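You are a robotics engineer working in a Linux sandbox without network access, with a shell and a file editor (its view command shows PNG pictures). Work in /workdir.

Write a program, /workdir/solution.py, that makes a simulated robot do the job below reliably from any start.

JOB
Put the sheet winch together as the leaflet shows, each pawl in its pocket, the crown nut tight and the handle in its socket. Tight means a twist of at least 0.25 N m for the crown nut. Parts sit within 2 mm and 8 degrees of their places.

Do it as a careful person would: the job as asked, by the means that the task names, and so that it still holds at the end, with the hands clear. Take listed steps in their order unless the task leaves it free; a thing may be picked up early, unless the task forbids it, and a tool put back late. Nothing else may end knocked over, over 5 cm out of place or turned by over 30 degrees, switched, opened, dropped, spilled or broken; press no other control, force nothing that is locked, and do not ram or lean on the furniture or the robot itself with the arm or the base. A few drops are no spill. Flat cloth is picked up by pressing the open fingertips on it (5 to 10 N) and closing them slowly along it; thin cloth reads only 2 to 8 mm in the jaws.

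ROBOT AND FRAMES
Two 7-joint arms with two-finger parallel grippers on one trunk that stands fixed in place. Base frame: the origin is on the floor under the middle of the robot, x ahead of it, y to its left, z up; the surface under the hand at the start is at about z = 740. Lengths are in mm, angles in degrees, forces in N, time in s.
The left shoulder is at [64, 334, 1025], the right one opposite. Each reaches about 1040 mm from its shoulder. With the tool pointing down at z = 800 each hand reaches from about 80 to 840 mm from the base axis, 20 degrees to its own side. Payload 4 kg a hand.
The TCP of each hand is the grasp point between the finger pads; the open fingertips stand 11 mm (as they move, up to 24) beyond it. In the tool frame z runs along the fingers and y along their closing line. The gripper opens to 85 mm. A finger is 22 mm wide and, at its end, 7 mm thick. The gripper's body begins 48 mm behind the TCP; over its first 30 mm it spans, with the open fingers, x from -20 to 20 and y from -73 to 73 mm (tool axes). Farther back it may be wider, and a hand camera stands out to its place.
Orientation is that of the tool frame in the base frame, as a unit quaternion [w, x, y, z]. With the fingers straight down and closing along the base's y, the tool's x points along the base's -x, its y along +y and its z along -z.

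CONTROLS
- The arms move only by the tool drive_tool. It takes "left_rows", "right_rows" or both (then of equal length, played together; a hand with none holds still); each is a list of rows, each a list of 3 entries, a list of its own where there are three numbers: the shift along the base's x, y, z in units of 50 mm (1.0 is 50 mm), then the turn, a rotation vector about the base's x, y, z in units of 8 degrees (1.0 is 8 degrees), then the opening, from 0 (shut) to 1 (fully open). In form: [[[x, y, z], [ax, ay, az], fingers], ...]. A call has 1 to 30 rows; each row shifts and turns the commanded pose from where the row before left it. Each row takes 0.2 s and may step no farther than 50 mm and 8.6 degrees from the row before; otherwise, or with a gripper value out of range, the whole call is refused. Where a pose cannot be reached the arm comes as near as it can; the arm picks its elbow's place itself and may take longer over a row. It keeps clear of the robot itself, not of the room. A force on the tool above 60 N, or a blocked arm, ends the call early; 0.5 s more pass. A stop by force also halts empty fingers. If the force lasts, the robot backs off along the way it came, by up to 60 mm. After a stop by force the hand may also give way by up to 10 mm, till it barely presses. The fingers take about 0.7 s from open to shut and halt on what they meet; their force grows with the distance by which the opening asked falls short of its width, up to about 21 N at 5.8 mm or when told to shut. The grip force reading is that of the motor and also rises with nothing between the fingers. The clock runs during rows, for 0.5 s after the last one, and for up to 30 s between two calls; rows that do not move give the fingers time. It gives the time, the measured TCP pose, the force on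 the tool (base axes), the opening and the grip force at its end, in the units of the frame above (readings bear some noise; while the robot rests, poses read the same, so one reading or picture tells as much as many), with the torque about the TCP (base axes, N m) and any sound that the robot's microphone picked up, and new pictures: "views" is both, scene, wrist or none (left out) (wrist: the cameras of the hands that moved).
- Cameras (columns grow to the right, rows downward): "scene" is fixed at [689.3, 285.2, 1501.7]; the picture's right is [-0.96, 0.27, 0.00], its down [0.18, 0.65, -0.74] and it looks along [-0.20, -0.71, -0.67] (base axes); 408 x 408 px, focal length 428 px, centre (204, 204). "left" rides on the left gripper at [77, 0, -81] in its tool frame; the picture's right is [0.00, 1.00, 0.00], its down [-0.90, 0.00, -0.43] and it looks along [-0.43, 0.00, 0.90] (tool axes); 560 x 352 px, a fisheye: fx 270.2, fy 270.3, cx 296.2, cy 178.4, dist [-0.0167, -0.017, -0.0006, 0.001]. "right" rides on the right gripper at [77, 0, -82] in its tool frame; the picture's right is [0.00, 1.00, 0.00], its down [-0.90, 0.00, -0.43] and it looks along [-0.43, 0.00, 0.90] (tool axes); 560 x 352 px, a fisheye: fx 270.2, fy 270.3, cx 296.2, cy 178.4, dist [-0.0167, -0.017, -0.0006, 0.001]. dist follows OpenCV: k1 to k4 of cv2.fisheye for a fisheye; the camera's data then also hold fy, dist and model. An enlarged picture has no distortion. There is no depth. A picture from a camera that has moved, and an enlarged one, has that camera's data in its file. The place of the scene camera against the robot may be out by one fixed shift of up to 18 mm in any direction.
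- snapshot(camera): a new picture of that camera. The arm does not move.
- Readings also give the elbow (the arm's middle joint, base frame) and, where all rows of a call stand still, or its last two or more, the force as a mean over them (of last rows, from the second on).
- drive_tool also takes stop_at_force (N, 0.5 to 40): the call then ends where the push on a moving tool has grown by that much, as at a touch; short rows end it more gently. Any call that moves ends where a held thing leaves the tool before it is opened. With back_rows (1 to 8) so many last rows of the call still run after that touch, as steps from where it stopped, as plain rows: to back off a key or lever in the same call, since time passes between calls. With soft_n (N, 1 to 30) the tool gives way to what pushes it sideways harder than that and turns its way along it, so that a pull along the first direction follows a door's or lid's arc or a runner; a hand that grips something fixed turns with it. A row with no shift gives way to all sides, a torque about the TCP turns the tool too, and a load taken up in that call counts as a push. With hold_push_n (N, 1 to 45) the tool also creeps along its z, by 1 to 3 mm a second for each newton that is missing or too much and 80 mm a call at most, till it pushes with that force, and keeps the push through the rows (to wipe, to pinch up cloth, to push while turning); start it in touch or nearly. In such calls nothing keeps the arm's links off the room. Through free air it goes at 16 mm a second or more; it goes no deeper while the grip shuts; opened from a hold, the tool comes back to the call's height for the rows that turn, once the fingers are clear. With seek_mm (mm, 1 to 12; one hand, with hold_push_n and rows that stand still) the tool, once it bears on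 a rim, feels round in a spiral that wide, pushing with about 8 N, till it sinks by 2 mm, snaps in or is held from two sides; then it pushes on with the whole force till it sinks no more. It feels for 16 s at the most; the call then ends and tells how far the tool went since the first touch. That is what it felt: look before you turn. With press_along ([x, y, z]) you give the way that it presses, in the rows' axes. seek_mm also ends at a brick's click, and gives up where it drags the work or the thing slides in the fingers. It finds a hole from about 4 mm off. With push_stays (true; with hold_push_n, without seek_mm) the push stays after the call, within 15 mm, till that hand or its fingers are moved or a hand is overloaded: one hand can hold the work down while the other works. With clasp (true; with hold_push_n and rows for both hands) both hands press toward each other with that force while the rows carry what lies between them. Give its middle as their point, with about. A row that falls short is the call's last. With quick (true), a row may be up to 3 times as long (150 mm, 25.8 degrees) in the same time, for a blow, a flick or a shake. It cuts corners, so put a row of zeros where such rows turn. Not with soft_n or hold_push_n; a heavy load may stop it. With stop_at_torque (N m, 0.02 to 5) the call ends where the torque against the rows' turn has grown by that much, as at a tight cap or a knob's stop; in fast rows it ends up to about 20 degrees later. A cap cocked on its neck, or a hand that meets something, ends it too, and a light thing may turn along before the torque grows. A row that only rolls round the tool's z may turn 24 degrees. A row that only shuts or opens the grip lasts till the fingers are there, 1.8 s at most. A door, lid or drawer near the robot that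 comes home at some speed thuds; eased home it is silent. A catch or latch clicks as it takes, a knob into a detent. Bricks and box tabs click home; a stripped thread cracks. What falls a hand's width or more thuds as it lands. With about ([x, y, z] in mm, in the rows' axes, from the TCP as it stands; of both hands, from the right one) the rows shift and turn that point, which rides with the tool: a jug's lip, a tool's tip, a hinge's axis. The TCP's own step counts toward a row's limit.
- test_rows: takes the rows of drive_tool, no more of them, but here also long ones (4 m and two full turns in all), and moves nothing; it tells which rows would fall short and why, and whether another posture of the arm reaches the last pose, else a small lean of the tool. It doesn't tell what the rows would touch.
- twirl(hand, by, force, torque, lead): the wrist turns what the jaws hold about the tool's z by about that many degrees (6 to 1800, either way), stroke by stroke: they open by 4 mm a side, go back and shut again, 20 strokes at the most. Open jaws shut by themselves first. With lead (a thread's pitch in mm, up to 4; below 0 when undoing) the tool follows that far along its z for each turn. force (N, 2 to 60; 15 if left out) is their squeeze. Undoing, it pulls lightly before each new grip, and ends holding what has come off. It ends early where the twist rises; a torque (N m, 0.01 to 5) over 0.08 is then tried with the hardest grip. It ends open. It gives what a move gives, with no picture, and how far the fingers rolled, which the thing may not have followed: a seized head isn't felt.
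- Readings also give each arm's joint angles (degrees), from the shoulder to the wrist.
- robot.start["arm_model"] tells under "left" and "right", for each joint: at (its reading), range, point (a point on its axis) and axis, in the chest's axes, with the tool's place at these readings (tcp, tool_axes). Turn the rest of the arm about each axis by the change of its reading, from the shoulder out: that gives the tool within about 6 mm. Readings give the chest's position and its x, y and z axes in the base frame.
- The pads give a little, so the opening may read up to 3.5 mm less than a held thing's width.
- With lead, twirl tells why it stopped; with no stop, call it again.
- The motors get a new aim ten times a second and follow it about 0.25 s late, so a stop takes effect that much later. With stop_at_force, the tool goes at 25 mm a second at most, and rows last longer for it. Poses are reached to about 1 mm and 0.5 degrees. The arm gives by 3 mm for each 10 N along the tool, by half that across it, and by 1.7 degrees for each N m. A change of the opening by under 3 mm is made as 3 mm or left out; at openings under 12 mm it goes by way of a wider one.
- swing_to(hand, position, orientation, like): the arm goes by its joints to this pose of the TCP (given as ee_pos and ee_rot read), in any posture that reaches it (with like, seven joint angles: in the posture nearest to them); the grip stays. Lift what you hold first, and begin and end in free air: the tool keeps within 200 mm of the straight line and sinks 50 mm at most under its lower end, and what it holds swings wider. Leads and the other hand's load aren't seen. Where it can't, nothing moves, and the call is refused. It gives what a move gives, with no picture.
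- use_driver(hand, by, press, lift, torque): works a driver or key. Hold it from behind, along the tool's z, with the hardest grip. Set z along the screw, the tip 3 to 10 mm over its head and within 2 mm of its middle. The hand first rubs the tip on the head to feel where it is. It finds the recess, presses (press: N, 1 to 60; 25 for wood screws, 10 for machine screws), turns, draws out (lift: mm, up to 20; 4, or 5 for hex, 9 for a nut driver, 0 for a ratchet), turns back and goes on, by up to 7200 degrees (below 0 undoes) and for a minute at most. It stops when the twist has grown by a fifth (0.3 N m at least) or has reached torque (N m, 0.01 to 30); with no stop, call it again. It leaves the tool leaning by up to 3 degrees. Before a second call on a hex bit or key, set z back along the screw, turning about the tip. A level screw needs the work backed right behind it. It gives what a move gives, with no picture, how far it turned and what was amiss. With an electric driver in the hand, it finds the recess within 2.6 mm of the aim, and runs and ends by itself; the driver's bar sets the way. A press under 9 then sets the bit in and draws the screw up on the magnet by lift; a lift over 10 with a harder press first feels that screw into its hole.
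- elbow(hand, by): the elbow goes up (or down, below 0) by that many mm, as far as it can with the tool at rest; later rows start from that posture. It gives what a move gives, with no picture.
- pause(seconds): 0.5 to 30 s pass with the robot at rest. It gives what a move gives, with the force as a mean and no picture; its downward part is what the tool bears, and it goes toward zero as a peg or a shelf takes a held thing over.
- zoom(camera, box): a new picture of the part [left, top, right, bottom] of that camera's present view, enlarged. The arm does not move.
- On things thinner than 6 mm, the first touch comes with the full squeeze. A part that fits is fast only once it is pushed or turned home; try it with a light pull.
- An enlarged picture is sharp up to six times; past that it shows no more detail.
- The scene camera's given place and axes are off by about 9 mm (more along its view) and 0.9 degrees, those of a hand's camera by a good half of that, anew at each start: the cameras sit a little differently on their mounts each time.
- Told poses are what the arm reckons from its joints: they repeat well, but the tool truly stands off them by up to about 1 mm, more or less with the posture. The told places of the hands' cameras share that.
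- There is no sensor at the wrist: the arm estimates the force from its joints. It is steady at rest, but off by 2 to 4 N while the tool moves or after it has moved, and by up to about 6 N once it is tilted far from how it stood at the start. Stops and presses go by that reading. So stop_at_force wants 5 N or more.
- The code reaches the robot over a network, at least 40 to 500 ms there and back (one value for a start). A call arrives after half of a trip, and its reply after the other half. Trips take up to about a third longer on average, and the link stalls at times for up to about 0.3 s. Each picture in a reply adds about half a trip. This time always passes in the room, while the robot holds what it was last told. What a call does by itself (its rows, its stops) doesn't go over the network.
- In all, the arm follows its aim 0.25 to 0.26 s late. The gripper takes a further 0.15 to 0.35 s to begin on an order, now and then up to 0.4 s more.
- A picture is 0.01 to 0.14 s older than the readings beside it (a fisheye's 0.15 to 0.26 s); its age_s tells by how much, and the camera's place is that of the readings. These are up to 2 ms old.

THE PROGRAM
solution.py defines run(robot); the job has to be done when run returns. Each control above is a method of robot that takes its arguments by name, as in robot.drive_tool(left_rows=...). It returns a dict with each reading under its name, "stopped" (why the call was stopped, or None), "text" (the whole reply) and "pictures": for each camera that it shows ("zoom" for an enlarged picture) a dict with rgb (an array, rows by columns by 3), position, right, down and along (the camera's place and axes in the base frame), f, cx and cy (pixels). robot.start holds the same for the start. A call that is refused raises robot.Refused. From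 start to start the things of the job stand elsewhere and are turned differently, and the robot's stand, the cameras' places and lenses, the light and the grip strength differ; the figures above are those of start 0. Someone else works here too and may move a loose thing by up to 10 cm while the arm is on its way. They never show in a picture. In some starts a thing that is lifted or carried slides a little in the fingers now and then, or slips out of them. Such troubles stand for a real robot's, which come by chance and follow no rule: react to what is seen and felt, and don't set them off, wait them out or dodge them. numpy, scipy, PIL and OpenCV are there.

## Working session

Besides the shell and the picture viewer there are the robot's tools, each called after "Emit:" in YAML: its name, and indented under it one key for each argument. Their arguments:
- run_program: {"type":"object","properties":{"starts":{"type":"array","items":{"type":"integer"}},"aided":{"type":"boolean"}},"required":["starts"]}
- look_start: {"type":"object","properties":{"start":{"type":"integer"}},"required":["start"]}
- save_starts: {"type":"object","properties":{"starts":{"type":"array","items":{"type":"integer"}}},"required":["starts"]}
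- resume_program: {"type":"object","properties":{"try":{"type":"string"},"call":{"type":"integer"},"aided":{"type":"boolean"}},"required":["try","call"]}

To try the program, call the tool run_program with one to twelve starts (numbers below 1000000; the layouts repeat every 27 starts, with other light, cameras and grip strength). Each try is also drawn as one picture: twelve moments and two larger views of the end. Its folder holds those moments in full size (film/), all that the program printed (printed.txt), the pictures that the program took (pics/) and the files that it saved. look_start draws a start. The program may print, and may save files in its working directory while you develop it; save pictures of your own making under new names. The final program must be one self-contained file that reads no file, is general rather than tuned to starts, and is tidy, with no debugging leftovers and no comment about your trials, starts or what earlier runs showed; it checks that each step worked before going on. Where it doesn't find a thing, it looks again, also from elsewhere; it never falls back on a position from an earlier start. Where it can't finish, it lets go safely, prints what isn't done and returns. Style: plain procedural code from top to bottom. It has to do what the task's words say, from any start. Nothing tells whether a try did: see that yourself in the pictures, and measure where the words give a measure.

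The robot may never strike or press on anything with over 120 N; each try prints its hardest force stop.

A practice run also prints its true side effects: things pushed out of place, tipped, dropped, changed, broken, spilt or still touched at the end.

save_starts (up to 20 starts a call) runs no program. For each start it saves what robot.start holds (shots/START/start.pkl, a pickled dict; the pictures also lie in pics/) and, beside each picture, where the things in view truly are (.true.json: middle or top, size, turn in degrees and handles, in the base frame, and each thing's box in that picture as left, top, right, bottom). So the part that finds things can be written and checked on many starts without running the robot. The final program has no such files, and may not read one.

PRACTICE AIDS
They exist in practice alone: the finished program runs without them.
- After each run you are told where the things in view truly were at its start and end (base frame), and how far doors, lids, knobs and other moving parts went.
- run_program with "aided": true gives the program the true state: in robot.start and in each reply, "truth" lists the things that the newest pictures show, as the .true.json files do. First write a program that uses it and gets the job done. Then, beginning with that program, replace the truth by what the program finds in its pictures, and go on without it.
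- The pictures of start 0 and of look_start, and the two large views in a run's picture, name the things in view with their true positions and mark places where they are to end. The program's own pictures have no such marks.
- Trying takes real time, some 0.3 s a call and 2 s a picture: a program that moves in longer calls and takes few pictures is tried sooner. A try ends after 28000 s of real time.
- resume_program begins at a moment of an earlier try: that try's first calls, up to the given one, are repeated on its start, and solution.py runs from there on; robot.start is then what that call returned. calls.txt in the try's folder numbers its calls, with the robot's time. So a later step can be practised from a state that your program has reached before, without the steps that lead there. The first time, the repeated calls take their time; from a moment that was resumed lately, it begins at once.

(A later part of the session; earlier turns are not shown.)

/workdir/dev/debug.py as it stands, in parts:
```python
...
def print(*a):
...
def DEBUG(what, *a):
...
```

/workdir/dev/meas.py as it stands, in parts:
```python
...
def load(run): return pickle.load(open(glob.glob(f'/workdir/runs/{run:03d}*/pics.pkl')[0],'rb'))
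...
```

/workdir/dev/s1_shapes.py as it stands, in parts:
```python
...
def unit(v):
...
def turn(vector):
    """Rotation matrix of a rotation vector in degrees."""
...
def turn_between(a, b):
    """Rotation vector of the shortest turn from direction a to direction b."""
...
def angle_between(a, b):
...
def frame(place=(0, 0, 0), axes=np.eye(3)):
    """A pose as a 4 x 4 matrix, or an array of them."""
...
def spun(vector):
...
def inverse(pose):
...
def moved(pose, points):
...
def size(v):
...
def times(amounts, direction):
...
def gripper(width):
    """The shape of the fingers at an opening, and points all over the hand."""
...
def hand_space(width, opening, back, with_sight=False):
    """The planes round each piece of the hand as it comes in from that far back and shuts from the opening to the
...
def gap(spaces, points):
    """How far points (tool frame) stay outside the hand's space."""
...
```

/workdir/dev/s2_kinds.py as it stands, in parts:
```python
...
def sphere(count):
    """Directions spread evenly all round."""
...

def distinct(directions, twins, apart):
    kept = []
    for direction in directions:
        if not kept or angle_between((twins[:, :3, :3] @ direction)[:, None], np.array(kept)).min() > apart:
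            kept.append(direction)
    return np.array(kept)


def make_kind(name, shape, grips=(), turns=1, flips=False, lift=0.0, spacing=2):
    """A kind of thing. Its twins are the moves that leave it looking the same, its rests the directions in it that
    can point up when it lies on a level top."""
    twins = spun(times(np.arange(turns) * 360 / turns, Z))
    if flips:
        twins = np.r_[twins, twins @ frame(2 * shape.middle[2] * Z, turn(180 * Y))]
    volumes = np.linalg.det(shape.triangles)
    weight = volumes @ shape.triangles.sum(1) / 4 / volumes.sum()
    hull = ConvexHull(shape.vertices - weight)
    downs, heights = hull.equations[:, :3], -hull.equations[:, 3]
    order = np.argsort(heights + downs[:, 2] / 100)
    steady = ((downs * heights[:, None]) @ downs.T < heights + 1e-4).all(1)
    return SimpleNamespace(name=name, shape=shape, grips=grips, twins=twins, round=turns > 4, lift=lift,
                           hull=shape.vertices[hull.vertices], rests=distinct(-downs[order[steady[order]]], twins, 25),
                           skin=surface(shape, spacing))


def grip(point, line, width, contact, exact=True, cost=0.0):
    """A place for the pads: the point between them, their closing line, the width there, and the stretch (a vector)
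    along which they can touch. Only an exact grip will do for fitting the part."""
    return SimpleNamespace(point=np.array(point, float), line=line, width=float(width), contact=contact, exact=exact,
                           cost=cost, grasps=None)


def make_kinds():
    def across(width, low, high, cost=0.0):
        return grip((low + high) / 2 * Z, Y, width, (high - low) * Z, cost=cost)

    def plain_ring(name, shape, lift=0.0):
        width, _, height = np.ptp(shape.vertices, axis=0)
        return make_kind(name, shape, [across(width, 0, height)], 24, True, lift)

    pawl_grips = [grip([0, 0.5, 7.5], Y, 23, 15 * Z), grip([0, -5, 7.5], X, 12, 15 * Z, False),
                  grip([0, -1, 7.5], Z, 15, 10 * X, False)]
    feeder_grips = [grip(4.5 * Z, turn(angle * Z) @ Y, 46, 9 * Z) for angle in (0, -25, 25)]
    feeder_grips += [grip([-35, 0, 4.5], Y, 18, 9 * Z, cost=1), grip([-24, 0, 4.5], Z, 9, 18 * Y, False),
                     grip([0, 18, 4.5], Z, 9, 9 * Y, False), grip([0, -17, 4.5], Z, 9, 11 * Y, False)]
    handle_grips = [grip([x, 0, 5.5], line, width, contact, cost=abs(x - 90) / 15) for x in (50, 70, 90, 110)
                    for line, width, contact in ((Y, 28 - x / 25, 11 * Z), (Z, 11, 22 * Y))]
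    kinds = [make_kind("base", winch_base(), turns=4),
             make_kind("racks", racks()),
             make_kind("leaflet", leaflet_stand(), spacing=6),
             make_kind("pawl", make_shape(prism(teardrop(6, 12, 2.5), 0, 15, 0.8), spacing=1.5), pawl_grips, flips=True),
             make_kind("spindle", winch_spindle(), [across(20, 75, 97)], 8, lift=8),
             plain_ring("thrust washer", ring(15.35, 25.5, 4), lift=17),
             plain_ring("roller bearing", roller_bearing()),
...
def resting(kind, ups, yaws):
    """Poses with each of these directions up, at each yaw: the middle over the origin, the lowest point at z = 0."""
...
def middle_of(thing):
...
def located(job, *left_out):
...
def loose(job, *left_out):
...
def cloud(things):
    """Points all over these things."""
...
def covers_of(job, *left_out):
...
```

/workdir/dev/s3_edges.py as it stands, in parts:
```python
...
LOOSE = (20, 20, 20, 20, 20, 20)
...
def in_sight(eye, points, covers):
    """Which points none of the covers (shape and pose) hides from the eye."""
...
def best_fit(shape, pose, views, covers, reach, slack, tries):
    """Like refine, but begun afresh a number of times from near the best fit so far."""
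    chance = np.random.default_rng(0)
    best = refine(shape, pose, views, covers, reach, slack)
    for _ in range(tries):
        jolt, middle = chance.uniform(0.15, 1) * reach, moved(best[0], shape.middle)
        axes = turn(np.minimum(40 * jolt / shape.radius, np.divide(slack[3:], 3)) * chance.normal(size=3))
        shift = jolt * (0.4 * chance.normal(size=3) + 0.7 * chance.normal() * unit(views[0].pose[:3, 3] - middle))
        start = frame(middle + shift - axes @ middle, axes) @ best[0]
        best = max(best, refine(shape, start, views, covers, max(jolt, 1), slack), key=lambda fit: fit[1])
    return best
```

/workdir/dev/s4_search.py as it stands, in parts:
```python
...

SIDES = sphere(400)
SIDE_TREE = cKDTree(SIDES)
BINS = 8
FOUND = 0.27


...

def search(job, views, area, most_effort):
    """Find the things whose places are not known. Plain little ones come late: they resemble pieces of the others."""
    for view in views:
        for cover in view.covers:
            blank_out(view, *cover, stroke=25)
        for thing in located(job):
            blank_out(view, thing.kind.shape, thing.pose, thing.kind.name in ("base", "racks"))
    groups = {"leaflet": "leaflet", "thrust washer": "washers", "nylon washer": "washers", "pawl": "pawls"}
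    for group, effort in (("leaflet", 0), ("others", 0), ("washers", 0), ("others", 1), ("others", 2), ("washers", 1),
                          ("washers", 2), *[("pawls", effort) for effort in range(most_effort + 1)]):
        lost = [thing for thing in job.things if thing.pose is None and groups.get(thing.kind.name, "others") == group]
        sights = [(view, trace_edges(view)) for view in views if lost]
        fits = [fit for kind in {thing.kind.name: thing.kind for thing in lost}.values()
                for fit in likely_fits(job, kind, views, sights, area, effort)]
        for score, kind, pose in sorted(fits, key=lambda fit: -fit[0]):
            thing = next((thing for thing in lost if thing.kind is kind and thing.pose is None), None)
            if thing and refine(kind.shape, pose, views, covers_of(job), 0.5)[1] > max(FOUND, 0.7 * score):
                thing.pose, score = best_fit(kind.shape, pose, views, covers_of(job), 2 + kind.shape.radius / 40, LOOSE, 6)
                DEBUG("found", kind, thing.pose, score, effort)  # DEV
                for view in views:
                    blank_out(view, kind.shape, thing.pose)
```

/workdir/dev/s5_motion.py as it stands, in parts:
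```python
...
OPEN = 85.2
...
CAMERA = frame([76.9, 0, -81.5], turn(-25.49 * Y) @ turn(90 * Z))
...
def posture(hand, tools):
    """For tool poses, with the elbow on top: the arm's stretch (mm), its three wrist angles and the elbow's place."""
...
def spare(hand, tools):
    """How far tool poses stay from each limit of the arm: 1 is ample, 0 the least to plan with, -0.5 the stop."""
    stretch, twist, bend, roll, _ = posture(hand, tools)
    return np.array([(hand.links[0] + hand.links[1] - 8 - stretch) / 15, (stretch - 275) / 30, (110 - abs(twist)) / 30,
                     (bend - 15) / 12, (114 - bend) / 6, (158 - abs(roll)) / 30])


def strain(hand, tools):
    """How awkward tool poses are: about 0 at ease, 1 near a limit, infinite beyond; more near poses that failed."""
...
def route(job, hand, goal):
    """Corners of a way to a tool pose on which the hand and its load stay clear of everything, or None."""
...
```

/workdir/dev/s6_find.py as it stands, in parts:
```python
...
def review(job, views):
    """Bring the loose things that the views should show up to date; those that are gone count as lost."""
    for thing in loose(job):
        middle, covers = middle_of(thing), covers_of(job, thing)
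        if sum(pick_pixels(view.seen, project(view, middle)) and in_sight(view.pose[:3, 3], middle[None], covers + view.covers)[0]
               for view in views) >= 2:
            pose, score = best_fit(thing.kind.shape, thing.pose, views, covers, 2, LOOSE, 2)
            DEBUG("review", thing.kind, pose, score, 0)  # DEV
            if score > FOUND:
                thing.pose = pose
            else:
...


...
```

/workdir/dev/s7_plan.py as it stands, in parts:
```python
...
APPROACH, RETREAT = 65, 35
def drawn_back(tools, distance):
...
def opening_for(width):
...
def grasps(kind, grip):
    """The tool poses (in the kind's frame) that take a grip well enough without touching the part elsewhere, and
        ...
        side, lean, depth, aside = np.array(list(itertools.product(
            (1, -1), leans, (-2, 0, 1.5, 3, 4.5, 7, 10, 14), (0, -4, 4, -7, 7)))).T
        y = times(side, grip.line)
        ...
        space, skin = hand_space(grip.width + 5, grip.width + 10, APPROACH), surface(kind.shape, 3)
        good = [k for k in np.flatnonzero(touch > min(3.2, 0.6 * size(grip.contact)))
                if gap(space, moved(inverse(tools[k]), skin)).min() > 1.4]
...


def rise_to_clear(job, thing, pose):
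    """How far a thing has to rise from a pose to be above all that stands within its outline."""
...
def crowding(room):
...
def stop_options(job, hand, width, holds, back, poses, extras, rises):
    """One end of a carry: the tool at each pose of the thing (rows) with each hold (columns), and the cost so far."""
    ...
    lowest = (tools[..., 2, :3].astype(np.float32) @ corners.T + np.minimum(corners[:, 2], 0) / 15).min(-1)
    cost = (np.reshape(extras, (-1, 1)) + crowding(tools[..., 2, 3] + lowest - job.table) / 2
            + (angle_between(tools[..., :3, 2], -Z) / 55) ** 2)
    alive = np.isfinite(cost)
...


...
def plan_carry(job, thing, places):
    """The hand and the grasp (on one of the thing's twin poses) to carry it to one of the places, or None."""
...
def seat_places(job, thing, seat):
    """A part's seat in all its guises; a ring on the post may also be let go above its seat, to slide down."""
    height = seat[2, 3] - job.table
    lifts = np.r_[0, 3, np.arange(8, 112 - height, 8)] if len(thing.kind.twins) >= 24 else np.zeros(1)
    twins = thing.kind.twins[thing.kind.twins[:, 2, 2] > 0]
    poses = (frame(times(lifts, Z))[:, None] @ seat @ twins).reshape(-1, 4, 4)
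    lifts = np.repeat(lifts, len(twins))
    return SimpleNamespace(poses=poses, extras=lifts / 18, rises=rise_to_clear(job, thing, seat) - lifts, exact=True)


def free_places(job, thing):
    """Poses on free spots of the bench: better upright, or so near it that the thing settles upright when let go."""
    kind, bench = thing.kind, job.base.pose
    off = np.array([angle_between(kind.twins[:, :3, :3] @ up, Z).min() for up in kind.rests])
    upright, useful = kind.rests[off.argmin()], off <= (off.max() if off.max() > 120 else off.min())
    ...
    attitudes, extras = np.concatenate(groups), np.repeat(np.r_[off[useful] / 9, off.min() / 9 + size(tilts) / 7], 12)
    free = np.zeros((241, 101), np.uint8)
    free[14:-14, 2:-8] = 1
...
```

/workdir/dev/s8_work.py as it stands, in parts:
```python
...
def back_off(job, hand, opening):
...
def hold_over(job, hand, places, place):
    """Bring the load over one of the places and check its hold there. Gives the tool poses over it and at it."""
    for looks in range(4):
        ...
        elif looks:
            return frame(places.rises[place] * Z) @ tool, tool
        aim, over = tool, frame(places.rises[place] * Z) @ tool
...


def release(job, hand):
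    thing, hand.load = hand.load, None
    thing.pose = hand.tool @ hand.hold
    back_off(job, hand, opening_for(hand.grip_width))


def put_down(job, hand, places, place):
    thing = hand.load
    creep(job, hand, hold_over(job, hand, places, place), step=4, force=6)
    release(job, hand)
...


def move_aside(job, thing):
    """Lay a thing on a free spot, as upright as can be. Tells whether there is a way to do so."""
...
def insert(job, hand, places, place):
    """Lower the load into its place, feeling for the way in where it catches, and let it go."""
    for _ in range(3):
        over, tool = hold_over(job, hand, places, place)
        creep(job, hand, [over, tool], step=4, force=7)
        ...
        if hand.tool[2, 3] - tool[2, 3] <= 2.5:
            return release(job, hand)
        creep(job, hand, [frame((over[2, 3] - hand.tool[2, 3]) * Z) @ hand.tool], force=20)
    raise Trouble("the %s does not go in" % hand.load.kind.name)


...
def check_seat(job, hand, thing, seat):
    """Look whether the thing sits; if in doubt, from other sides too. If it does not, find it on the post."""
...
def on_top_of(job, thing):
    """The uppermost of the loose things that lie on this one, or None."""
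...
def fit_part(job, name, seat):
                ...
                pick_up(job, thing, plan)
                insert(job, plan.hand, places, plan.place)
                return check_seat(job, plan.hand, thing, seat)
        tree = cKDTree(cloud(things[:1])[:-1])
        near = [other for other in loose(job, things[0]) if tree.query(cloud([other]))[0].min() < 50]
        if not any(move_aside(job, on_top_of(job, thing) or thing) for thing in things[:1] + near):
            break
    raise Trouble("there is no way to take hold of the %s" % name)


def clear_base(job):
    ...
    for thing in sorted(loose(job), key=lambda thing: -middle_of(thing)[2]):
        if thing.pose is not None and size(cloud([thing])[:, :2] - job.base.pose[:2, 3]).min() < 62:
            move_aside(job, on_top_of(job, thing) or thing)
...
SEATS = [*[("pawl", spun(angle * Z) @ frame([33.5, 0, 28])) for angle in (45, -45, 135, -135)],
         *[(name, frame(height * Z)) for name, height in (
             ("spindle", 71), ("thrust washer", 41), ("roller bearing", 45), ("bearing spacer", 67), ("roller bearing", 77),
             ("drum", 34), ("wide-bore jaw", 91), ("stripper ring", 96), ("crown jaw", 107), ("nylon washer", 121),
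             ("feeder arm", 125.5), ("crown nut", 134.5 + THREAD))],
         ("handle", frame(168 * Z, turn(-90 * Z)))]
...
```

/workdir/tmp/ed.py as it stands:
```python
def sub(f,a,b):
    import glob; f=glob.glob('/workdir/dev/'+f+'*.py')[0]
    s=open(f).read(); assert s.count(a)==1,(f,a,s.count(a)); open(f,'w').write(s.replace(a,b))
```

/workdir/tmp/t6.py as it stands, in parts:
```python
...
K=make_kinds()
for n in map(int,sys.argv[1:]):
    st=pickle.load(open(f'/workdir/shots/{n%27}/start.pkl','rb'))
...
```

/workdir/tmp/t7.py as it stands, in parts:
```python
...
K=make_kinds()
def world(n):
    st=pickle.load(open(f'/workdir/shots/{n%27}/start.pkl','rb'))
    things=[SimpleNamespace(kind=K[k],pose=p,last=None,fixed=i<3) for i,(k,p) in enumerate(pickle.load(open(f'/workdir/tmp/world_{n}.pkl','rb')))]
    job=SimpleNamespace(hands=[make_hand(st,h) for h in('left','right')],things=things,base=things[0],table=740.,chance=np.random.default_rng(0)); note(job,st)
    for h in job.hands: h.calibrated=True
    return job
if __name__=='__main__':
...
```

View /workdir/tmp/m.png

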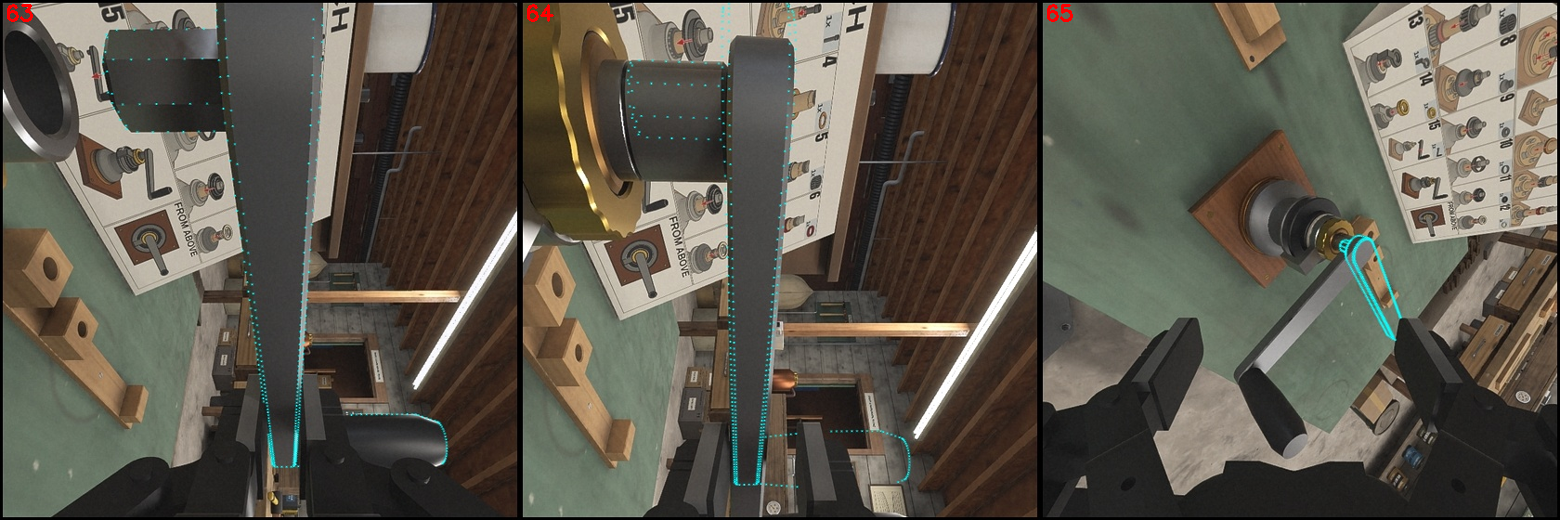

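```bash
cd /workdir && export OMP_NUM_THREADS=1 && cat tmp/truths.py | head -12; cat > tmp/t8.py <<'E'
import sys; __name__='x'
exec(open('/workdir/tmp/t7.py').read()); print=_builtins.print
import json
B={}
for s in range(27):
    for f in glob.glob(f'/workdir/shots/{s}/pics/*.true.json'):
        T=json.load(open(f)); T=T if isinstance(T,list) else T['things']
        for t in T:
            if 'spindle' in t['name']:
                yaw=round((t[[k for k in t if 'turn' in k or 'yaw' in k][0]]+90)/45)*45
                p=np.array(t['centre'])-turn(yaw*Z)@[120,-150,0]; B.setdefault((round(p[0]),round(p[1]),yaw),set()).add(s)
pickle.dump(B,open('/workdir/tmp/bases.pkl','wb'))
job=world(32); k=K['pawl']; g=k.grips[0]; holds,c=grasps(k,g)
pts=np.r_[K['base'].skin]; sp=hand_space(23.,33.,RETREAT)
room=np.array([gap(sp,moved(inverse(SEATS[0][1]@h),pts)).min() for h in holds]); ok=room>1.2; holds,c,room=holds[ok],c[ok],room[ok]
for b,S in sorted(B.items()):
    out=[]
    for q in range(4):
        seat=frame([b[0],b[1],740],turn(b[2]*Z))@SEATS[q][1]; t=seat@holds; best=[]
        for H in job.hands:
            m=np.min([spare(H,u) for u in (t,drawn_back(t,RETREAT))],0); i=m.min(0).argmax()
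            best.append('%s%5.1f/%d %3d%s'%(H.name[0],m[:,i].min(),m[:,i].argmin(),angle_between(holds[i][:3,2],-Z),'io'[int(holds[i][0,0]>0)]))
        out.append(' '.join(best))
    print('%-16s'%(b,),' | '.join(out[:2]),sorted(S))
st=pickle.load(open('/workdir/shots/0/start.pkl','rb')); print(st['arm_model']['left']['range'])
E
python tmp/t8.py
```

```text
import json,glob,sys,numpy as np
def truth(s):
    out=[]
    for c in ['scene','right','left']:
        for t in json.load(open(f'/workdir/shots/{s}/pics/000_{c}.true.json'))['things']:
            if not any(t['name']==o['name'] and t.get('centre')==o.get('centre') for o in out): out.append(t)
    return out
if __name__=='__main__':
    from collections import defaultdict
    D=defaultdict(list)
    for s in range(29):
        for t in truth(s): D[t['name']].append((s,t))
(509, -481, -45) l-15.0/0   0i r  3.5/2  14o | l-16.0/0   0i r  3.1/2  14o [0]
(516, 474, 45)   l  3.1/2  14o r-15.8/0   0i | l  3.5/2  14o r-14.9/0   0i [1, 13]
(544, -516, -45) l-18.2/0   0i r  3.5/2  14o | l-19.2/0   0i r  3.2/2  14o [18]
(551, 438, 45)   l  3.1/2  14o r-14.9/0   0i | l  3.6/2  14o r-14.2/0   0i [14]
(587, 403, 45)   l  3.1/2  14o r-14.2/0   0i | l  3.6/2  14o r-13.7/0   0i [2]
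(650, -130, 0)   l -2.4/0   0i r  0.1/5   0i | l -4.5/0   0i r  1.9/0  14o [3, 11, 15, 17, 19, 21, 24]
(650, -80, 0)    l -0.5/0   0i r -0.0/5   0i | l -2.5/0   0i r  1.4/5   0i [4, 7, 16]
(650, -30, 0)    l  1.1/0   0i r -0.2/5   0i | l -0.7/0   0i r  1.6/5   0i [5, 6, 9, 10, 12, 20, 22, 23, 25, 26]
(650, 70, 0)     l  1.5/5   0i r -2.1/0   0i | l -0.1/5   0i r -0.3/0   0i [8]
[[-175.0, 175.0], [-126.0, 126.0], [-175.0, 175.0], [2.0, 145.0], [-175.0, 175.0], [-117.0, 117.0], [-175.0, 175.0]]
```

```bash
cd /workdir && export OMP_NUM_THREADS=1 && python - <<'E'
exec(open('tmp/ed.py').read())
sub('s5','(158 - abs(roll)) / 30','(166 - abs(roll)) / 20')
sub('s4','''SIDES = sphere(400)
SIDE_TREE = cKDTree(SIDES)
''','')
sub('s2','''def distinct(''','''SIDES = sphere(400)
SIDE_TREE = cKDTree(SIDES)


def distinct(''')
sub('s2','''round=turns > 4, lift=lift,
''','''round=turns > 4, lift=lift, weight=weight,
''')
sub('s2','''def grip(point''','''def toppled(kind, ups):
    """What points up in the end, if the kind is let go on a level top with each of these directions up."""
    for _ in range(50):
        near = unit(ups[:, None] + 0.04 * sphere(40))
        ups = near[np.arange(len(ups)), (near @ (kind.hull - kind.weight).T).min(2).argmax(1)]
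    return ups


def grip(point''')
sub('s2','''                  grip([0, -1, 7.5], Z, 15, 10 * X, False)]
''','''                  grip([0, -1, 7.5], Z, 15, 10 * X, False)]
    pawl_grips += [grip([0, 0.5, 7.5], turn(angle * Z) @ Y, 23.3, 15 * Z, False) for angle in (-11, 11)]
''')
sub('s2','''    feeder_grips += [grip([-35, 0, 4.5], Y, 18, 9 * Z, cost=1), grip([-24, 0, 4.5], Z, 9, 18 * Y, False),
                     grip([0, 18, 4.5], Z, 9, 9 * Y, False), grip([0, -17, 4.5], Z, 9, 11 * Y, False)]
''','''    feeder_grips += [grip([-35, 0, 4.5], Y, 18, 9 * Z, cost=1), grip([-12, 0, 4.5], X, 70, 9 * Z, cost=1),
                     grip([-24, 0, 4.5], Z, 9, 18 * Y, False), grip([0, 18, 4.5], Z, 9, 9 * Y, False),
                     grip([0, -17, 4.5], Z, 9, 11 * Y, False)]
''')
s=open('dev/s7_plan.py').read()
a=s.index("    off = np.array([angle_between(kind.twins"); b=s.index("    free = np.zeros((241")
s=s[:a]+'''    ups = (np.r_[kind.rests, distinct(SIDES, kind.twins, 14)] @ kind.twins[:, :3, :3]).transpose(1, 0, 2)
    ups = ups[np.arange(len(ups)), ups[..., 2].round(3).argmax(1)]
    ends = toppled(kind, ups)
    extras = angle_between(ends @ kind.twins[:, :3, :3], Z).min(0) / 5 + (angle_between(ups, ends) / 14) ** 1.5
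    groups = [spun(times(range(0, 360, 30), Z)) @ resting(kind, [up], [0]) for up in ups[np.argsort(extras)[:40]]]
    attitudes = np.concatenate(groups)
    extras = np.repeat(np.sort(extras)[:40], 12) + job.chance.uniform(0, 1, len(attitudes))
'''+s[b:]
open('dev/s7_plan.py','w').write(s)
sub('s7','''    """A part's seat in all its guises; a ring on the post may also be let go above its seat, to slide down."""
''','''    """A part's seat in all its guises. A ring on the post may also be let go above its seat, to slide down; the handle
    may first go in pointing another way, to be taken again from above."""
''')
sub('s7','''    poses = (frame(times(lifts, Z))[:, None] @ seat @ twins).reshape(-1, 4, 4)
    lifts = np.repeat(lifts, len(twins))
    return SimpleNamespace(poses=poses, extras=lifts / 18, rises''','''    if thing.kind.name == "handle":
        twins = spun(times(range(0, 360, 45), Z))
    poses = (frame(times(lifts, Z))[:, None] @ seat @ twins).reshape(-1, 4, 4)
    lifts, final = np.repeat(lifts, len(twins)), thing.kind.round | (np.arange(len(poses)) == 0)
    return SimpleNamespace(poses=poses, final=final, extras=lifts / 18 + 5 * ~final,
                           rises''')
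sub('s8','''                insert(job, plan.hand, places, plan.place)
                return check_seat(job, plan.hand, thing, seat)
        tree = cKDTree(cloud(things[:1])[:-1])
        near = [other for other in loose(job, things[0]) if tree.query(cloud([other]))[0].min() < 50]
        if not any(move_aside(job, on_top_of(job, thing) or thing) for thing in things[:1] + near):
            break
''','''                if places.final[insert(job, plan.hand, places, plan.place)]:
                    return check_seat(job, plan.hand, thing, seat)
                break
        else:
            tree = cKDTree(cloud(things[:1])[:-1])
            near = [other for other in loose(job, *things) if tree.query(cloud([other]))[0].min() < 50]
            if not any(move_aside(job, on_top_of(job, thing) or thing) for thing in things + near):
                break
''')
sub('s8','Gives the tool poses over it and at it.','Gives that place and the tool poses over it and at it.')
sub('s8','return frame(places.rises[place] * Z) @ tool, tool','return place, frame(places.rises[place] * Z) @ tool, tool')
sub('s8','hold_over(job, hand, places, place), step=4','hold_over(job, hand, places, place)[1:], step=4')
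sub('s8','        over, tool = hold_over','        place, over, tool = hold_over')
sub('s8','''            return release(job, hand)
''','''            release(job, hand)
            return place
''')
sub('s8','and let it go."""','and let it go. Gives the place."""')
sub('s8','''    thing, hand.load = hand.load, None
    thing.pose = hand.tool @ hand.hold
    back_off(job, hand, opening_for(hand.grip_width))
''','''    """Let go, opening wide if there is room for that, and draw back."""
    thing, hand.load, opening = hand.load, None, min(hand.grip_width + 30, OPEN)
    if (gap(hand_space(hand.grip_width, opening, RETREAT), moved(inverse(hand.tool), cloud(located(job)))).min() < 3
            or moved(hand.tool, gripper(round(opening)).points)[:, 2].min() < job.table + 3):
        opening = opening_for(hand.grip_width)
    thing.pose = hand.tool @ hand.hold
    back_off(job, hand, opening)
''')
sub('s4','''def search(job''','''def close_fit(job, thing, pose, views, tries):
    """The thing's pose and its score. If lying at rest on the bench fits about as well as any pose, that is taken."""
    kind, covers = thing.kind, covers_of(job, thing)
    pose, score = best_fit(kind.shape, pose, views, covers, 2 + kind.shape.radius / 40, LOOSE, tries)
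    rests = (kind.rests @ kind.twins[:, :3, :3]).reshape(-1, 3) @ pose[:3, :3].T
    axes = turn(turn_between(rests[rests[:, 2].argmax()], Z)) @ pose[:3, :3]
    place = moved(pose, kind.shape.middle) - axes @ kind.shape.middle
    lying = frame(np.r_[place[:2], job.table - (kind.hull @ axes[2]).min()], axes)
    if size(moved(lying, kind.hull) - moved(pose, kind.hull)).max() < 6:
        lying, merit = best_fit(kind.shape, lying, views, covers, 1.5, (5, 5, 0.1, 0.1, 0.1, 10), 2)
        if merit > 0.85 * score:
            return lying, max(merit, score)
    return pose, score


def search(job''')
sub('s4','best_fit(kind.shape, pose, views, covers_of(job), 2 + kind.shape.radius / 40, LOOSE, 6)','close_fit(job, thing, pose, views, 6)')
sub('s6','best_fit(thing.kind.shape, thing.pose, views, covers, 2, LOOSE, 2)','close_fit(job, thing, thing.pose, views, 2)')
sub('s3','''        shift = jolt * (0.4 * chance.normal(size=3) + 0.7 * chance.normal() * unit(views[0].pose[:3, 3] - middle))
''','''        shift = 0.4 * chance.normal(size=3) + 0.7 * chance.normal() * unit(views[0].pose[:3, 3] - middle)
        shift *= np.minimum(jolt, slack[:3])
''')
s=open('tmp/t6.py').read()
a=s.index("for n in map(int"); head=s[:a]
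open('tmp/t6.py','w').write('''import sys; ARGS=sys.argv[1:]; MAIN=__name__=='__main__'; __name__='x'
exec(open('/workdir/tmp/t7.py').read()); print=_builtins.print
def go(h,goal):
    c=route(job,h,goal); DEBUG('route',h,goal,c); at(h,goal)
def at(h,goal): h.tool=goal; h.joints[6]=h.roll_sign*posture(h,goal)[3]
def home(h): way=turn(np.sign(h.shoulder[1])*60*Z); return frame(h.shoulder+way@[400,0,75],way@turn(180*X))
def do(t,P,b):
    h=b.hand; at(h,home(h)); h.width=h.opening=opening_for(b.width); go(h,drawn_back(b.pose@b.grasp,APPROACH)); r=rise_to_clear(job,t,t.pose); t.pose=None
    at(h,frame(r*Z)@b.pose@b.grasp); h.load=t; h.hold=inverse(b.grasp); h.opening=0; h.width=b.width; q=P.poses[b.place]@b.grasp
    stops=frame(P.rises[b.place]*Z)@q@frame(times([0,-35,35],Y)); hid=[not in_sight((s@CAMERA)[:3,3],(s@h.hold)[None,:3,3],covers_of(job))[0] for s in stops]; go(h,stops[np.argmin(strain(h,stops)+9*np.array(hid)+[0,3,3])])
    h.load=None; t.pose=P.poses[b.place]; h.width=h.opening=opening_for(b.width); at(h,drawn_back(q,RETREAT)); go(h,home(h))
def settle(t):
    k=t.kind; e=toppled(k,t.pose[None,2,:3])[0]; R=(k.rests@k.twins[:,:3,:3]).reshape(-1,3); up=R[(R@e).argmax()]
    if angle_between(up,e)>12: up=e
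    R=t.pose[:3,:3]@turn(turn_between(up,t.pose[2,:3])); t.pose=frame(np.r_[(middle_of(t)-R@k.shape.middle)[:2],job.table-(k.hull@R[2]).min()],R)
def step(name,seat,most=4):
    for it in range(most):
        t=next((t for t in loose(job) if t.kind.name==name),None)
        if t is None: return 'missing'
        top=on_top_of(job,t); P=seat_places(job,t,seat); b=None if top else plan_carry(job,t,P)
        if b:
            do(t,P,b)
            if P.final[b.place]: t.pose=seat; t.fixed=True; return it
            continue
        u=top or t; P=free_places(job,u); b=plan_carry(job,u,P)
        if not b: break
        do(u,P,b); settle(u)
    r='FAIL %s at %s up %s'%(name,middle_of(t),t.pose[2,:3]); t.pose=seat; t.fixed=True; return r
if MAIN:
  for n in ARGS:
    job=world(n); print('WORLD',n)
    for name,seat in SEATS:
        r=step(name,job.base.pose@seat)
        if r: print('  =>',name,r)
''')
s=open('tmp/t7.py').read().replace("def world(n):\n","""def world(n):
    if '_' in str(n):
        s=pickle.load(open(sorted(glob.glob(f'/workdir/runs/{n}/job00.pkl'))[-1],'rb')); th=[SimpleNamespace(kind=K[k],pose=p,last=l,fixed=f) for k,p,l,f in s.pop('things')]
        return SimpleNamespace(things=th,base=th[0],racks=th[1],**s)
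    n=int(n)
""")
open('tmp/t7.py','w').write(s)
E
(python tmp/t6.py 27 28 33 34 35 > tmp/o1.txt 2>&1 &  python tmp/t6.py 36 41 46 48 49 52 > tmp/o2.txt 2>&1; wait); cat tmp/o1.txt tmp/o2.txt | grep -v -E " plan |NO PLAN" | sed 's/.* t0 //; s/  */ /g' | cut -c1-150
```

```text
WORLD 27
ASIDE pawl right cost 9.83 w 12.0 lean 14 14 hold [-5.3 0. 23.1] at [ 813.2 -469.3 770.5] to [ 735.8 -142. 740. ] [0. 0. 1.]
 => pawl 1
ASIDE pawl right cost 9.89 w 23.3 lean 6 4 hold [ 7. 0. 22.7] at [ 762.7 -486. 768.4] to [ 700.3 -142.2 740. ] [0. 0. 1.]
ASIDE pawl right cost 8.8 w 12.0 lean 0 0 hold [ 5.5 0. 21.5] at [ 701.6 -147. 769. ] to [ 558.2 -318.3 740. ] [0. 0. 1.]
 => pawl 2
Traceback (most recent call last):
 File "/workdir/tmp/t6.py", line 33, in <module>
 r=step(name,job.base.pose@seat)
 File "/workdir/tmp/t6.py", line 20, in step
 top=on_top_of(job,t); P=seat_places(job,t,seat); b=None if top else plan_carry(job,t,P)
 ~~~~~~~~~~^^^^^^^^^
 File "/workdir/dev/s7_plan.py", line 97, in plan_carry
 usable = np.flatnonzero(np.isfinite(stop_options(job, hand, grip.width, holds, APPROACH, twins, 0, rise).cost).any(0))
 ~~~~~~~~~~~~^^^^^^^^^^^^^^^^^^^^^^^^^^^^^^^^^^^^^^^^^^^^^^^^^^^^^^^^
 File "/workdir/dev/s7_plan.py", line 62, in stop_options
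 space = hand_space(width, opening_for(width), back, back == APPROACH and width < 30)
 File "/workdir/dev/s1_shapes.py", line 309, in hand_space
 planes = ConvexHull(np.concatenate([shut, wide, wide - back * Z]).reshape(-1, 3)).equations
 ~~~~~~~~~~~~~~^^^^^^^^^^^^^^^^^^^^^^^^^^^^^^^
ValueError: all the input array dimensions except for the concatenation axis must match exactly, but along dimension 1, the array at index 0 has size 
WORLD 36
Traceback (most recent call last):
 File "/workdir/tmp/t6.py", line 33, in <module>
 r=step(name,job.base.pose@seat)
 File "/workdir/tmp/t6.py", line 20, in step
 top=on_top_of(job,t); P=seat_places(job,t,seat); b=None if top else plan_carry(job,t,P)
 ~~~~~~~~~~^^^^^^^^^
 File "/workdir/dev/s7_plan.py", line 97, in plan_carry
 usable = np.flatnonzero(np.isfinite(stop_options(job, hand, grip.width, holds, APPROACH, twins, 0, rise).cost).any(0))
 ~~~~~~~~~~~~^^^^^^^^^^^^^^^^^^^^^^^^^^^^^^^^^^^^^^^^^^^^^^^^^^^^^^^^
 File "/workdir/dev/s7_plan.py", line 62, in stop_options
 space = hand_space(width, opening_for(width), back, back == APPROACH and width < 30)
 File "/workdir/dev/s1_shapes.py", line 309, in hand_space
 planes = ConvexHull(np.concatenate([shut, wide, wide - back * Z]).reshape(-1, 3)).equations
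 ~~~~~~~~~~~~~~^^^^^^^^^^^^^^^^^^^^^^^^^^^^^^^
ValueError: all the input array dimensions except for the concatenation axis must match exactly, but along dimension 1, the array at index 0 has size 
```

```bash
cd /workdir && export OMP_NUM_THREADS=1 && python - <<'E'
exec(open('tmp/ed.py').read())
sub('s1','np.concatenate([shut, wide, wide - back * Z]).reshape(-1, 3)','np.vstack([*shut, *wide, *wide - back * Z])')
E
(python tmp/t6.py 27 28 33 34 35 > tmp/o1.txt 2>&1 &  python tmp/t6.py 36 41 46 48 49 52 > tmp/o2.txt 2>&1; wait); cat tmp/o1.txt tmp/o2.txt | grep -v -E " plan |NO PLAN|ASIDE pawl" | sed 's/.* t0 //; s/  */ /g' | cut -c1-150
```

```text
WORLD 27
 => pawl 1
 => pawl 2
WORLD 28
 => handle 1
WORLD 33
ASIDE handle right cost 8.48 w 24.4 lean 2 1 hold [ 8.9 0. -10.6] at [ 638.5 -291.7 773.8] to [520.3 97.6 756.4] [-0.1 0. 1. ]
 => stripper ring 1
WORLD 34
 => pawl 1
ASIDE feeder arm right cost 16.57 w 9.0 lean 31 53 hold [ 16. -13. 30.8] at [718.3 23.5 792.7] to [589.9 106.2 755.3] [-0.5 -0.5 0.7]
 => feeder arm 1
WORLD 35
ASIDE feeder arm left cost 20.39 w 9.0 lean 11 65 hold [ -2.1 -13. 38.2] at [769.3 92.8 796.6] to [555.9 248.3 756.2] [-0.3 -0.7 0.7]
 => feeder arm 1
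 => handle FAIL handle at [696.8 15.2 792.5] up [-0. -0. 1.]
WORLD 36
 => feeder arm FAIL feeder arm at [726.8 -26.1 754.7] up [-0.1 0. 1. ]
 => handle 1
WORLD 41
 => pawl 2
 => pawl FAIL pawl at [618.3 222.5 747.5] up [0. 0. 1.]
 => pawl FAIL pawl at [537.4 632.6 742.8] up [1. 0.2 0. ]
WORLD 46
ASIDE nylon washer left cost 15.54 w 48.0 lean 14 27 hold [ 0. 0. 17.] at [752.2 142.4 775.4] to [570.2 71.3 755.6] [-0.7 0.1 0.7]
 => nylon washer FAIL nylon washer at [570. 70. 741.9] up [0. 0. 1.]
 => feeder arm missing
WORLD 48
 => pawl 1
ASIDE nylon washer left cost 16.15 w 48.0 lean 10 31 hold [-0. 0. 17.] at [756.3 147.4 775.8] to [521.2 -4.5 755.6] [-0.7 0.1 0.7]
 => nylon washer FAIL nylon washer at [520. -5. 741.9] up [0. 0. 1.]
WORLD 49
 => pawl 1
 => bearing spacer FAIL bearing spacer at [972.8 184.9 744. ] up [ 0. -0. 1.]
 => feeder arm FAIL feeder arm at [688.3 127.4 756.3] up [ 0. 0. -1.]
 => handle 1
WORLD 52
NO ROUTE right [492.8 232.7 790.7] [651.4 21.6 819.7] [ 0. 0. -1.]
NO ROUTE right [676.2 -3.1 834.7] [ 260.1 -676.4 1099.8] [-0. -0. -1.]
```

```bash
cd /workdir && export OMP_NUM_THREADS=1 && cat > tmp/t9.py <<'E'
"why no plan: t9.py world:name ..."
import sys; __name__='x'
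exec(open('/workdir/tmp/t6.py').read())
def why(t,P=None):
    kind=t.kind; pts=cloud(located(job,t)); tree=cKDTree(cloud([t])[:-1])
    print(kind.name,'bench',moved(inverse(job.base.pose),middle_of(t)),'low %.1f'%(moved(t.pose,kind.hull)[:,2].min()-job.table),'x',t.pose[:3,0],'base',job.base.pose[:2,3],[(o.kind.name,int(d)) for o in located(job,t) for d in [tree.query(cloud([o]))[0].min()] if d<40])
    twins=t.pose@kind.twins; twins=twins[twins[:,2,2]>twins[:,2,2].max()-1]
    for g in kind.grips:
        holds,c=grasps(kind,g); out=[]
        for h in job.hands:
          for tag,e in [('',(APPROACH,twins,0,rise_to_clear(job,t,t.pose)))]+([('put',(RETREAT,P.poses,P.extras,P.rises))] if P else []):
            E=stop_options(job,h,g.width,holds,*e); al=np.argwhere(np.isfinite(E.cost)); best=(-99,0)
            for r,cc in al[np.random.permutation(len(al))[:150]]:
                L=moved(inverse(E.tools[r,cc]),pts); L=L[(abs(L[:,:2])<125).all(1)]
                R=np.array([gap([p],L).min(initial=99) for p in E.space]); best=max(best,(R.min(),R.argmin()))
            out.append('%s%s %d room %.1f/%d'%(h.name[0],tag,len(al),*best))
        print('   w',g.width,g.point,len(holds),' | '.join(out))
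if ARGS and ':' in ARGS[0]:
  for a in ARGS:
    n,name=a.split(':'); job=world(n)
    for nm,seat in SEATS:
        if nm==name: break
        t=next((t for t in loose(job) if t.kind.name==nm),None)
        if t: t.pose=job.base.pose@seat; t.fixed=True
    for t in loose(job):
        if t.kind.name==name: why(t,seat_places(job,t,job.base.pose@seat) if 'washer' in name else None)
E
python tmp/t9.py 35:handle "36:feeder arm" "46:nylon washer" "49:bearing spacer" "49:feeder arm" 2>&1 | cut -c1-200
```

```text
handle bench [ 46.8 -54.8  52.5] low 4.5 x [-1.  -0.3 -0. ] base [650.  70.] [('base', 0), ('pawl', 16), ('roller bearing', 37), ('pawl', 27), ('thrust washer', 30), ('drum', 6), ('wide-bore jaw', 30)
   w 26.0 [50.   0.   5.5] 1314 l 220 room -6.5/3 | r 123 room -9.1/3
   w 11.0 [50.   0.   5.5] 1802 l 0 room -99.0/0 | r 0 room -99.0/0
   w 25.2 [70.   0.   5.5] 1343 l 269 room -19.1/3 | r 141 room -19.1/3
   w 11.0 [70.   0.   5.5] 1812 l 0 room -99.0/0 | r 0 room -99.0/0
   w 24.4 [90.   0.   5.5] 1387 l 357 room -21.3/3 | r 215 room -21.3/3
   w 11.0 [90.   0.   5.5] 1775 l 0 room -99.0/0 | r 0 room -99.0/0
   w 23.6 [110.    0.    5.5] 1181 l 202 room -21.4/3 | r 71 room -21.4/3
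   w 11.0 [110.    0.    5.5] 1592 l 0 room -99.0/0 | r 0 room -99.0/0
feeder arm bench [76.8  3.9 14.7] low 0.1 x [-0.4  0.9 -0.1] base [650. -30.] [('base', 0), ('pawl', 15), ('pawl', 27), ('roller bearing', 34), ('thrust washer', 27), ('drum', 4)]
   w 46.0 [0.  0.  4.5] 1894 l 444 room -9.1/2 | r 0 room -99.0/0
   w 46.0 [0.  0.  4.5] 1514 l 446 room -6.5/0 | r 330 room -14.6/2
   w 46.0 [0.  0.  4.5] 1524 l 366 room -21.2/3 | r 266 room -19.3/3
   w 18.0 [-35.    0.    4.5] 972 l 144 room -17.0/3 | r 0 room -99.0/0
   w 70.0 [-12.    0.    4.5] 1812 l 434 room -8.9/6 | r 210 room -8.6/6
   w 9.0 [-24.    0.    4.5] 1332 l 0 room -99.0/0 | r 0 room -99.0/0
   w 9.0 [ 0.  18.   4.5] 1628 l 0 room -99.0/0 | r 0 room -99.0/0
   w 9.0 [  0.  -17.    4.5] 1830 l 0 room -99.0/0 | r 0 room -99.0/0
nylon washer bench [106.5 271.3  19. ] low 17.0 x [ 1. -0. -0.] base [ 650. -130.] [('racks', 0)]
   w 48.0 [0.  0.  1.9] 1600 l 7054 room 8.1/0 | lput 9216 room 0.9/0 | r 1142 room 5.7/0 | rput 31688 room 1.9/0
bearing spacer bench [322.8 214.9   4. ] low -1.3 x [1.  0.1 0. ] base [650. -30.] []
   w 39.0 [0. 0. 5.] 2072 l 0 room -99.0/0 | r 0 room -99.0/0
feeder arm bench [ 38.3 157.4  16.3] low -1.6 x [-0.3  1.   0. ] base [650. -30.] [('racks', 22)]
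   w 46.0 [0.  0.  4.5] 1894 l 10 room 4.8/1 | r 0 room -99.0/0
   w 46.0 [0.  0.  4.5] 1514 l 10 room 9.8/1 | r 0 room -99.0/0
   w 46.0 [0.  0.  4.5] 1524 l 10 room 4.3/1 | r 0 room -99.0/0
   w 18.0 [-35.    0.    4.5] 972 l 6 room 6.5/1 | r 0 room -99.0/0
   w 70.0 [-12.    0.    4.5] 1812 l 10 room 22.9/1 | r 0 room -99.0/0
   w 9.0 [-24.    0.    4.5] 1332 l 0 room -99.0/0 | r 0 room -99.0/0
   w 9.0 [ 0.  18.   4.5] 1628 l 0 room -99.0/0 | r 0 room -99.0/0
   w 9.0 [  0.  -17.    4.5] 1830 l 0 room -99.0/0 | r 0 room -99.0/0
```

```bash
cd /workdir && export OMP_NUM_THREADS=1 && python - <<'E'
exec(open('tmp/ed.py').read())
sub('s7','(-2, 0, 1.5, 3, 4.5, 7, 10, 14), (0, -4, 4, -7, 7))','(-2, 0, 1.7, 3, 4.5, 7, 10, 14), (0, -4, 4, -7, 7, -9, 9))')
sub('s7','min(3.2, 0.6 * size(grip.contact))','min(3.2, 0.5 * size(grip.contact))')
sub('s7','''    cost = (np.reshape(extras, (-1, 1)) + crowding(tools[..., 2, 3] + lowest - job.table) / 2
''','''    cost = (np.reshape(extras, (-1, 1)) + 2 * crowding(2 * (tools[..., 2, 3] + lowest - job.table) + 1.6)
''')
sub('s7','np.r_[0, 3, np.arange','np.r_[0, 3, 4.5, np.arange')
sub('s8','.min() < 62:','.min() < 70:')
s=open('tmp/t6.py').read()
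s=s.replace("""    for name,seat in SEATS:
        r=step""","""    for t in loose(job):
        if abs(moved(t.pose,t.kind.hull)[:,2].min()-job.table)<2.5 and angle_between((t.kind.rests@t.kind.twins[:,:3,:3]).reshape(-1,3),t.pose[2,:3]).min()<8: settle(t)
    for t in loose(job):
        if size(cloud([t])[:,:2]-job.base.pose[:2,3]).min()<70:
            P=free_places(job,t); b=plan_carry(job,t,P); print('  => clear',t.kind.name,bool(b))
            if b: do(t,P,b); settle(t)
    for name,seat in SEATS:
        r=step""")
open('tmp/t6.py','w').write(s)
E
(python tmp/t6.py 35 36 41 > tmp/o1.txt 2>&1 &  python tmp/t6.py 46 49 52 018_start31 > tmp/o2.txt 2>&1; wait); cat tmp/o1.txt tmp/o2.txt | grep -v -E " plan |NO PLAN" | sed 's/.* t0 //; s/  */ /g' | cut -c1-150; tail -1 tmp/o2.txt | cut -c1-20
```

```text
WORLD 35
ASIDE handle left cost 14.87 w 26.0 lean 10 15 hold [-26.7 0. -8.1] at [723.2 23.5 789.2] to [ 569.7 -207.6 756.4] [-0.1 0. 1. ]
 => clear handle True
ASIDE pawl right cost 7.81 w 23.3 lean 0 0 hold [ 4. 0. 21.2] at [540.8 8.3 768.7] to [520. 94.5 740. ] [0. 0. 1.]
 => pawl 1
ASIDE feeder arm left cost 20.2 w 9.0 lean 12 57 hold [-10.4 -13. 11.5] at [780.4 100.5 772.7] to [584.9 270.4 779.1] [ 0.3 -0.5 0.8]
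 => feeder arm 1
WORLD 36
 => clear feeder arm False
 => feeder arm FAIL feeder arm at [726.8 -26.1 754.7] up [-0.1 0. 1. ]
 => handle 1
WORLD 41
ASIDE handle left cost 10.44 w 24.4 lean 1 1 hold [ 4.7 0. -11.1] at [631.2 510.2 769.6] to [708.7 76.8 756.4] [-0.1 0. 1. ]
 => clear handle True
ASIDE pawl right cost 13.43 w 12.0 lean 29 29 hold [ 4.8 0. 27.2] at [463.4 376.3 768.7] to [335.5 469.6 740. ] [0. 0. 1.]
 => pawl 1
ASIDE pawl left cost 9.2 w 12.0 lean 0 0 hold [-5.5 0. 21.5] at [447.9 562. 769. ] to [600.9 239.9 740. ] [0. 0. 1.]
ASIDE pawl left cost 9.52 w 23.3 lean 4 4 hold [-0. -0. 21.2] at [599. 239.2 768.6] to [760. 257.5 740. ] [0. 0. 1.]
ASIDE pawl left cost 9.23 w 12.0 lean 4 4 hold [ 5.5 0. 21. ] at [762.2 255.3 768.9] to [600.2 240.6 740. ] [0. 0. 1.]
 => pawl 3
 => pawl FAIL pawl at [537.4 632.6 742.8] up [1. 0.2 0. ]
WORLD 46
 => feeder arm missing
WORLD 49
ASIDE pawl left cost 7.65 w 23.0 lean 0 0 hold [ 0. 0. 21.2] at [725. 391.1 768.7] to [519.6 69.8 740. ] [0. 0. 1.]
 => pawl 1
 => feeder arm FAIL feeder arm at [688.3 127.4 757.5] up [ 0. -0. -1.]
 => handle 1
WORLD 52
NO ROUTE right [493.8 232.2 791.7] [651.4 21.6 819.7] [ 0. 0. -1.]
NO ROUTE right [676.2 -3.1 834.7] [ 260.1 -676.4 1099.8] [-0. -0. -1.]
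WORLD 018_start31
 => pawl missing
  89 c0 t0 plan hand
```

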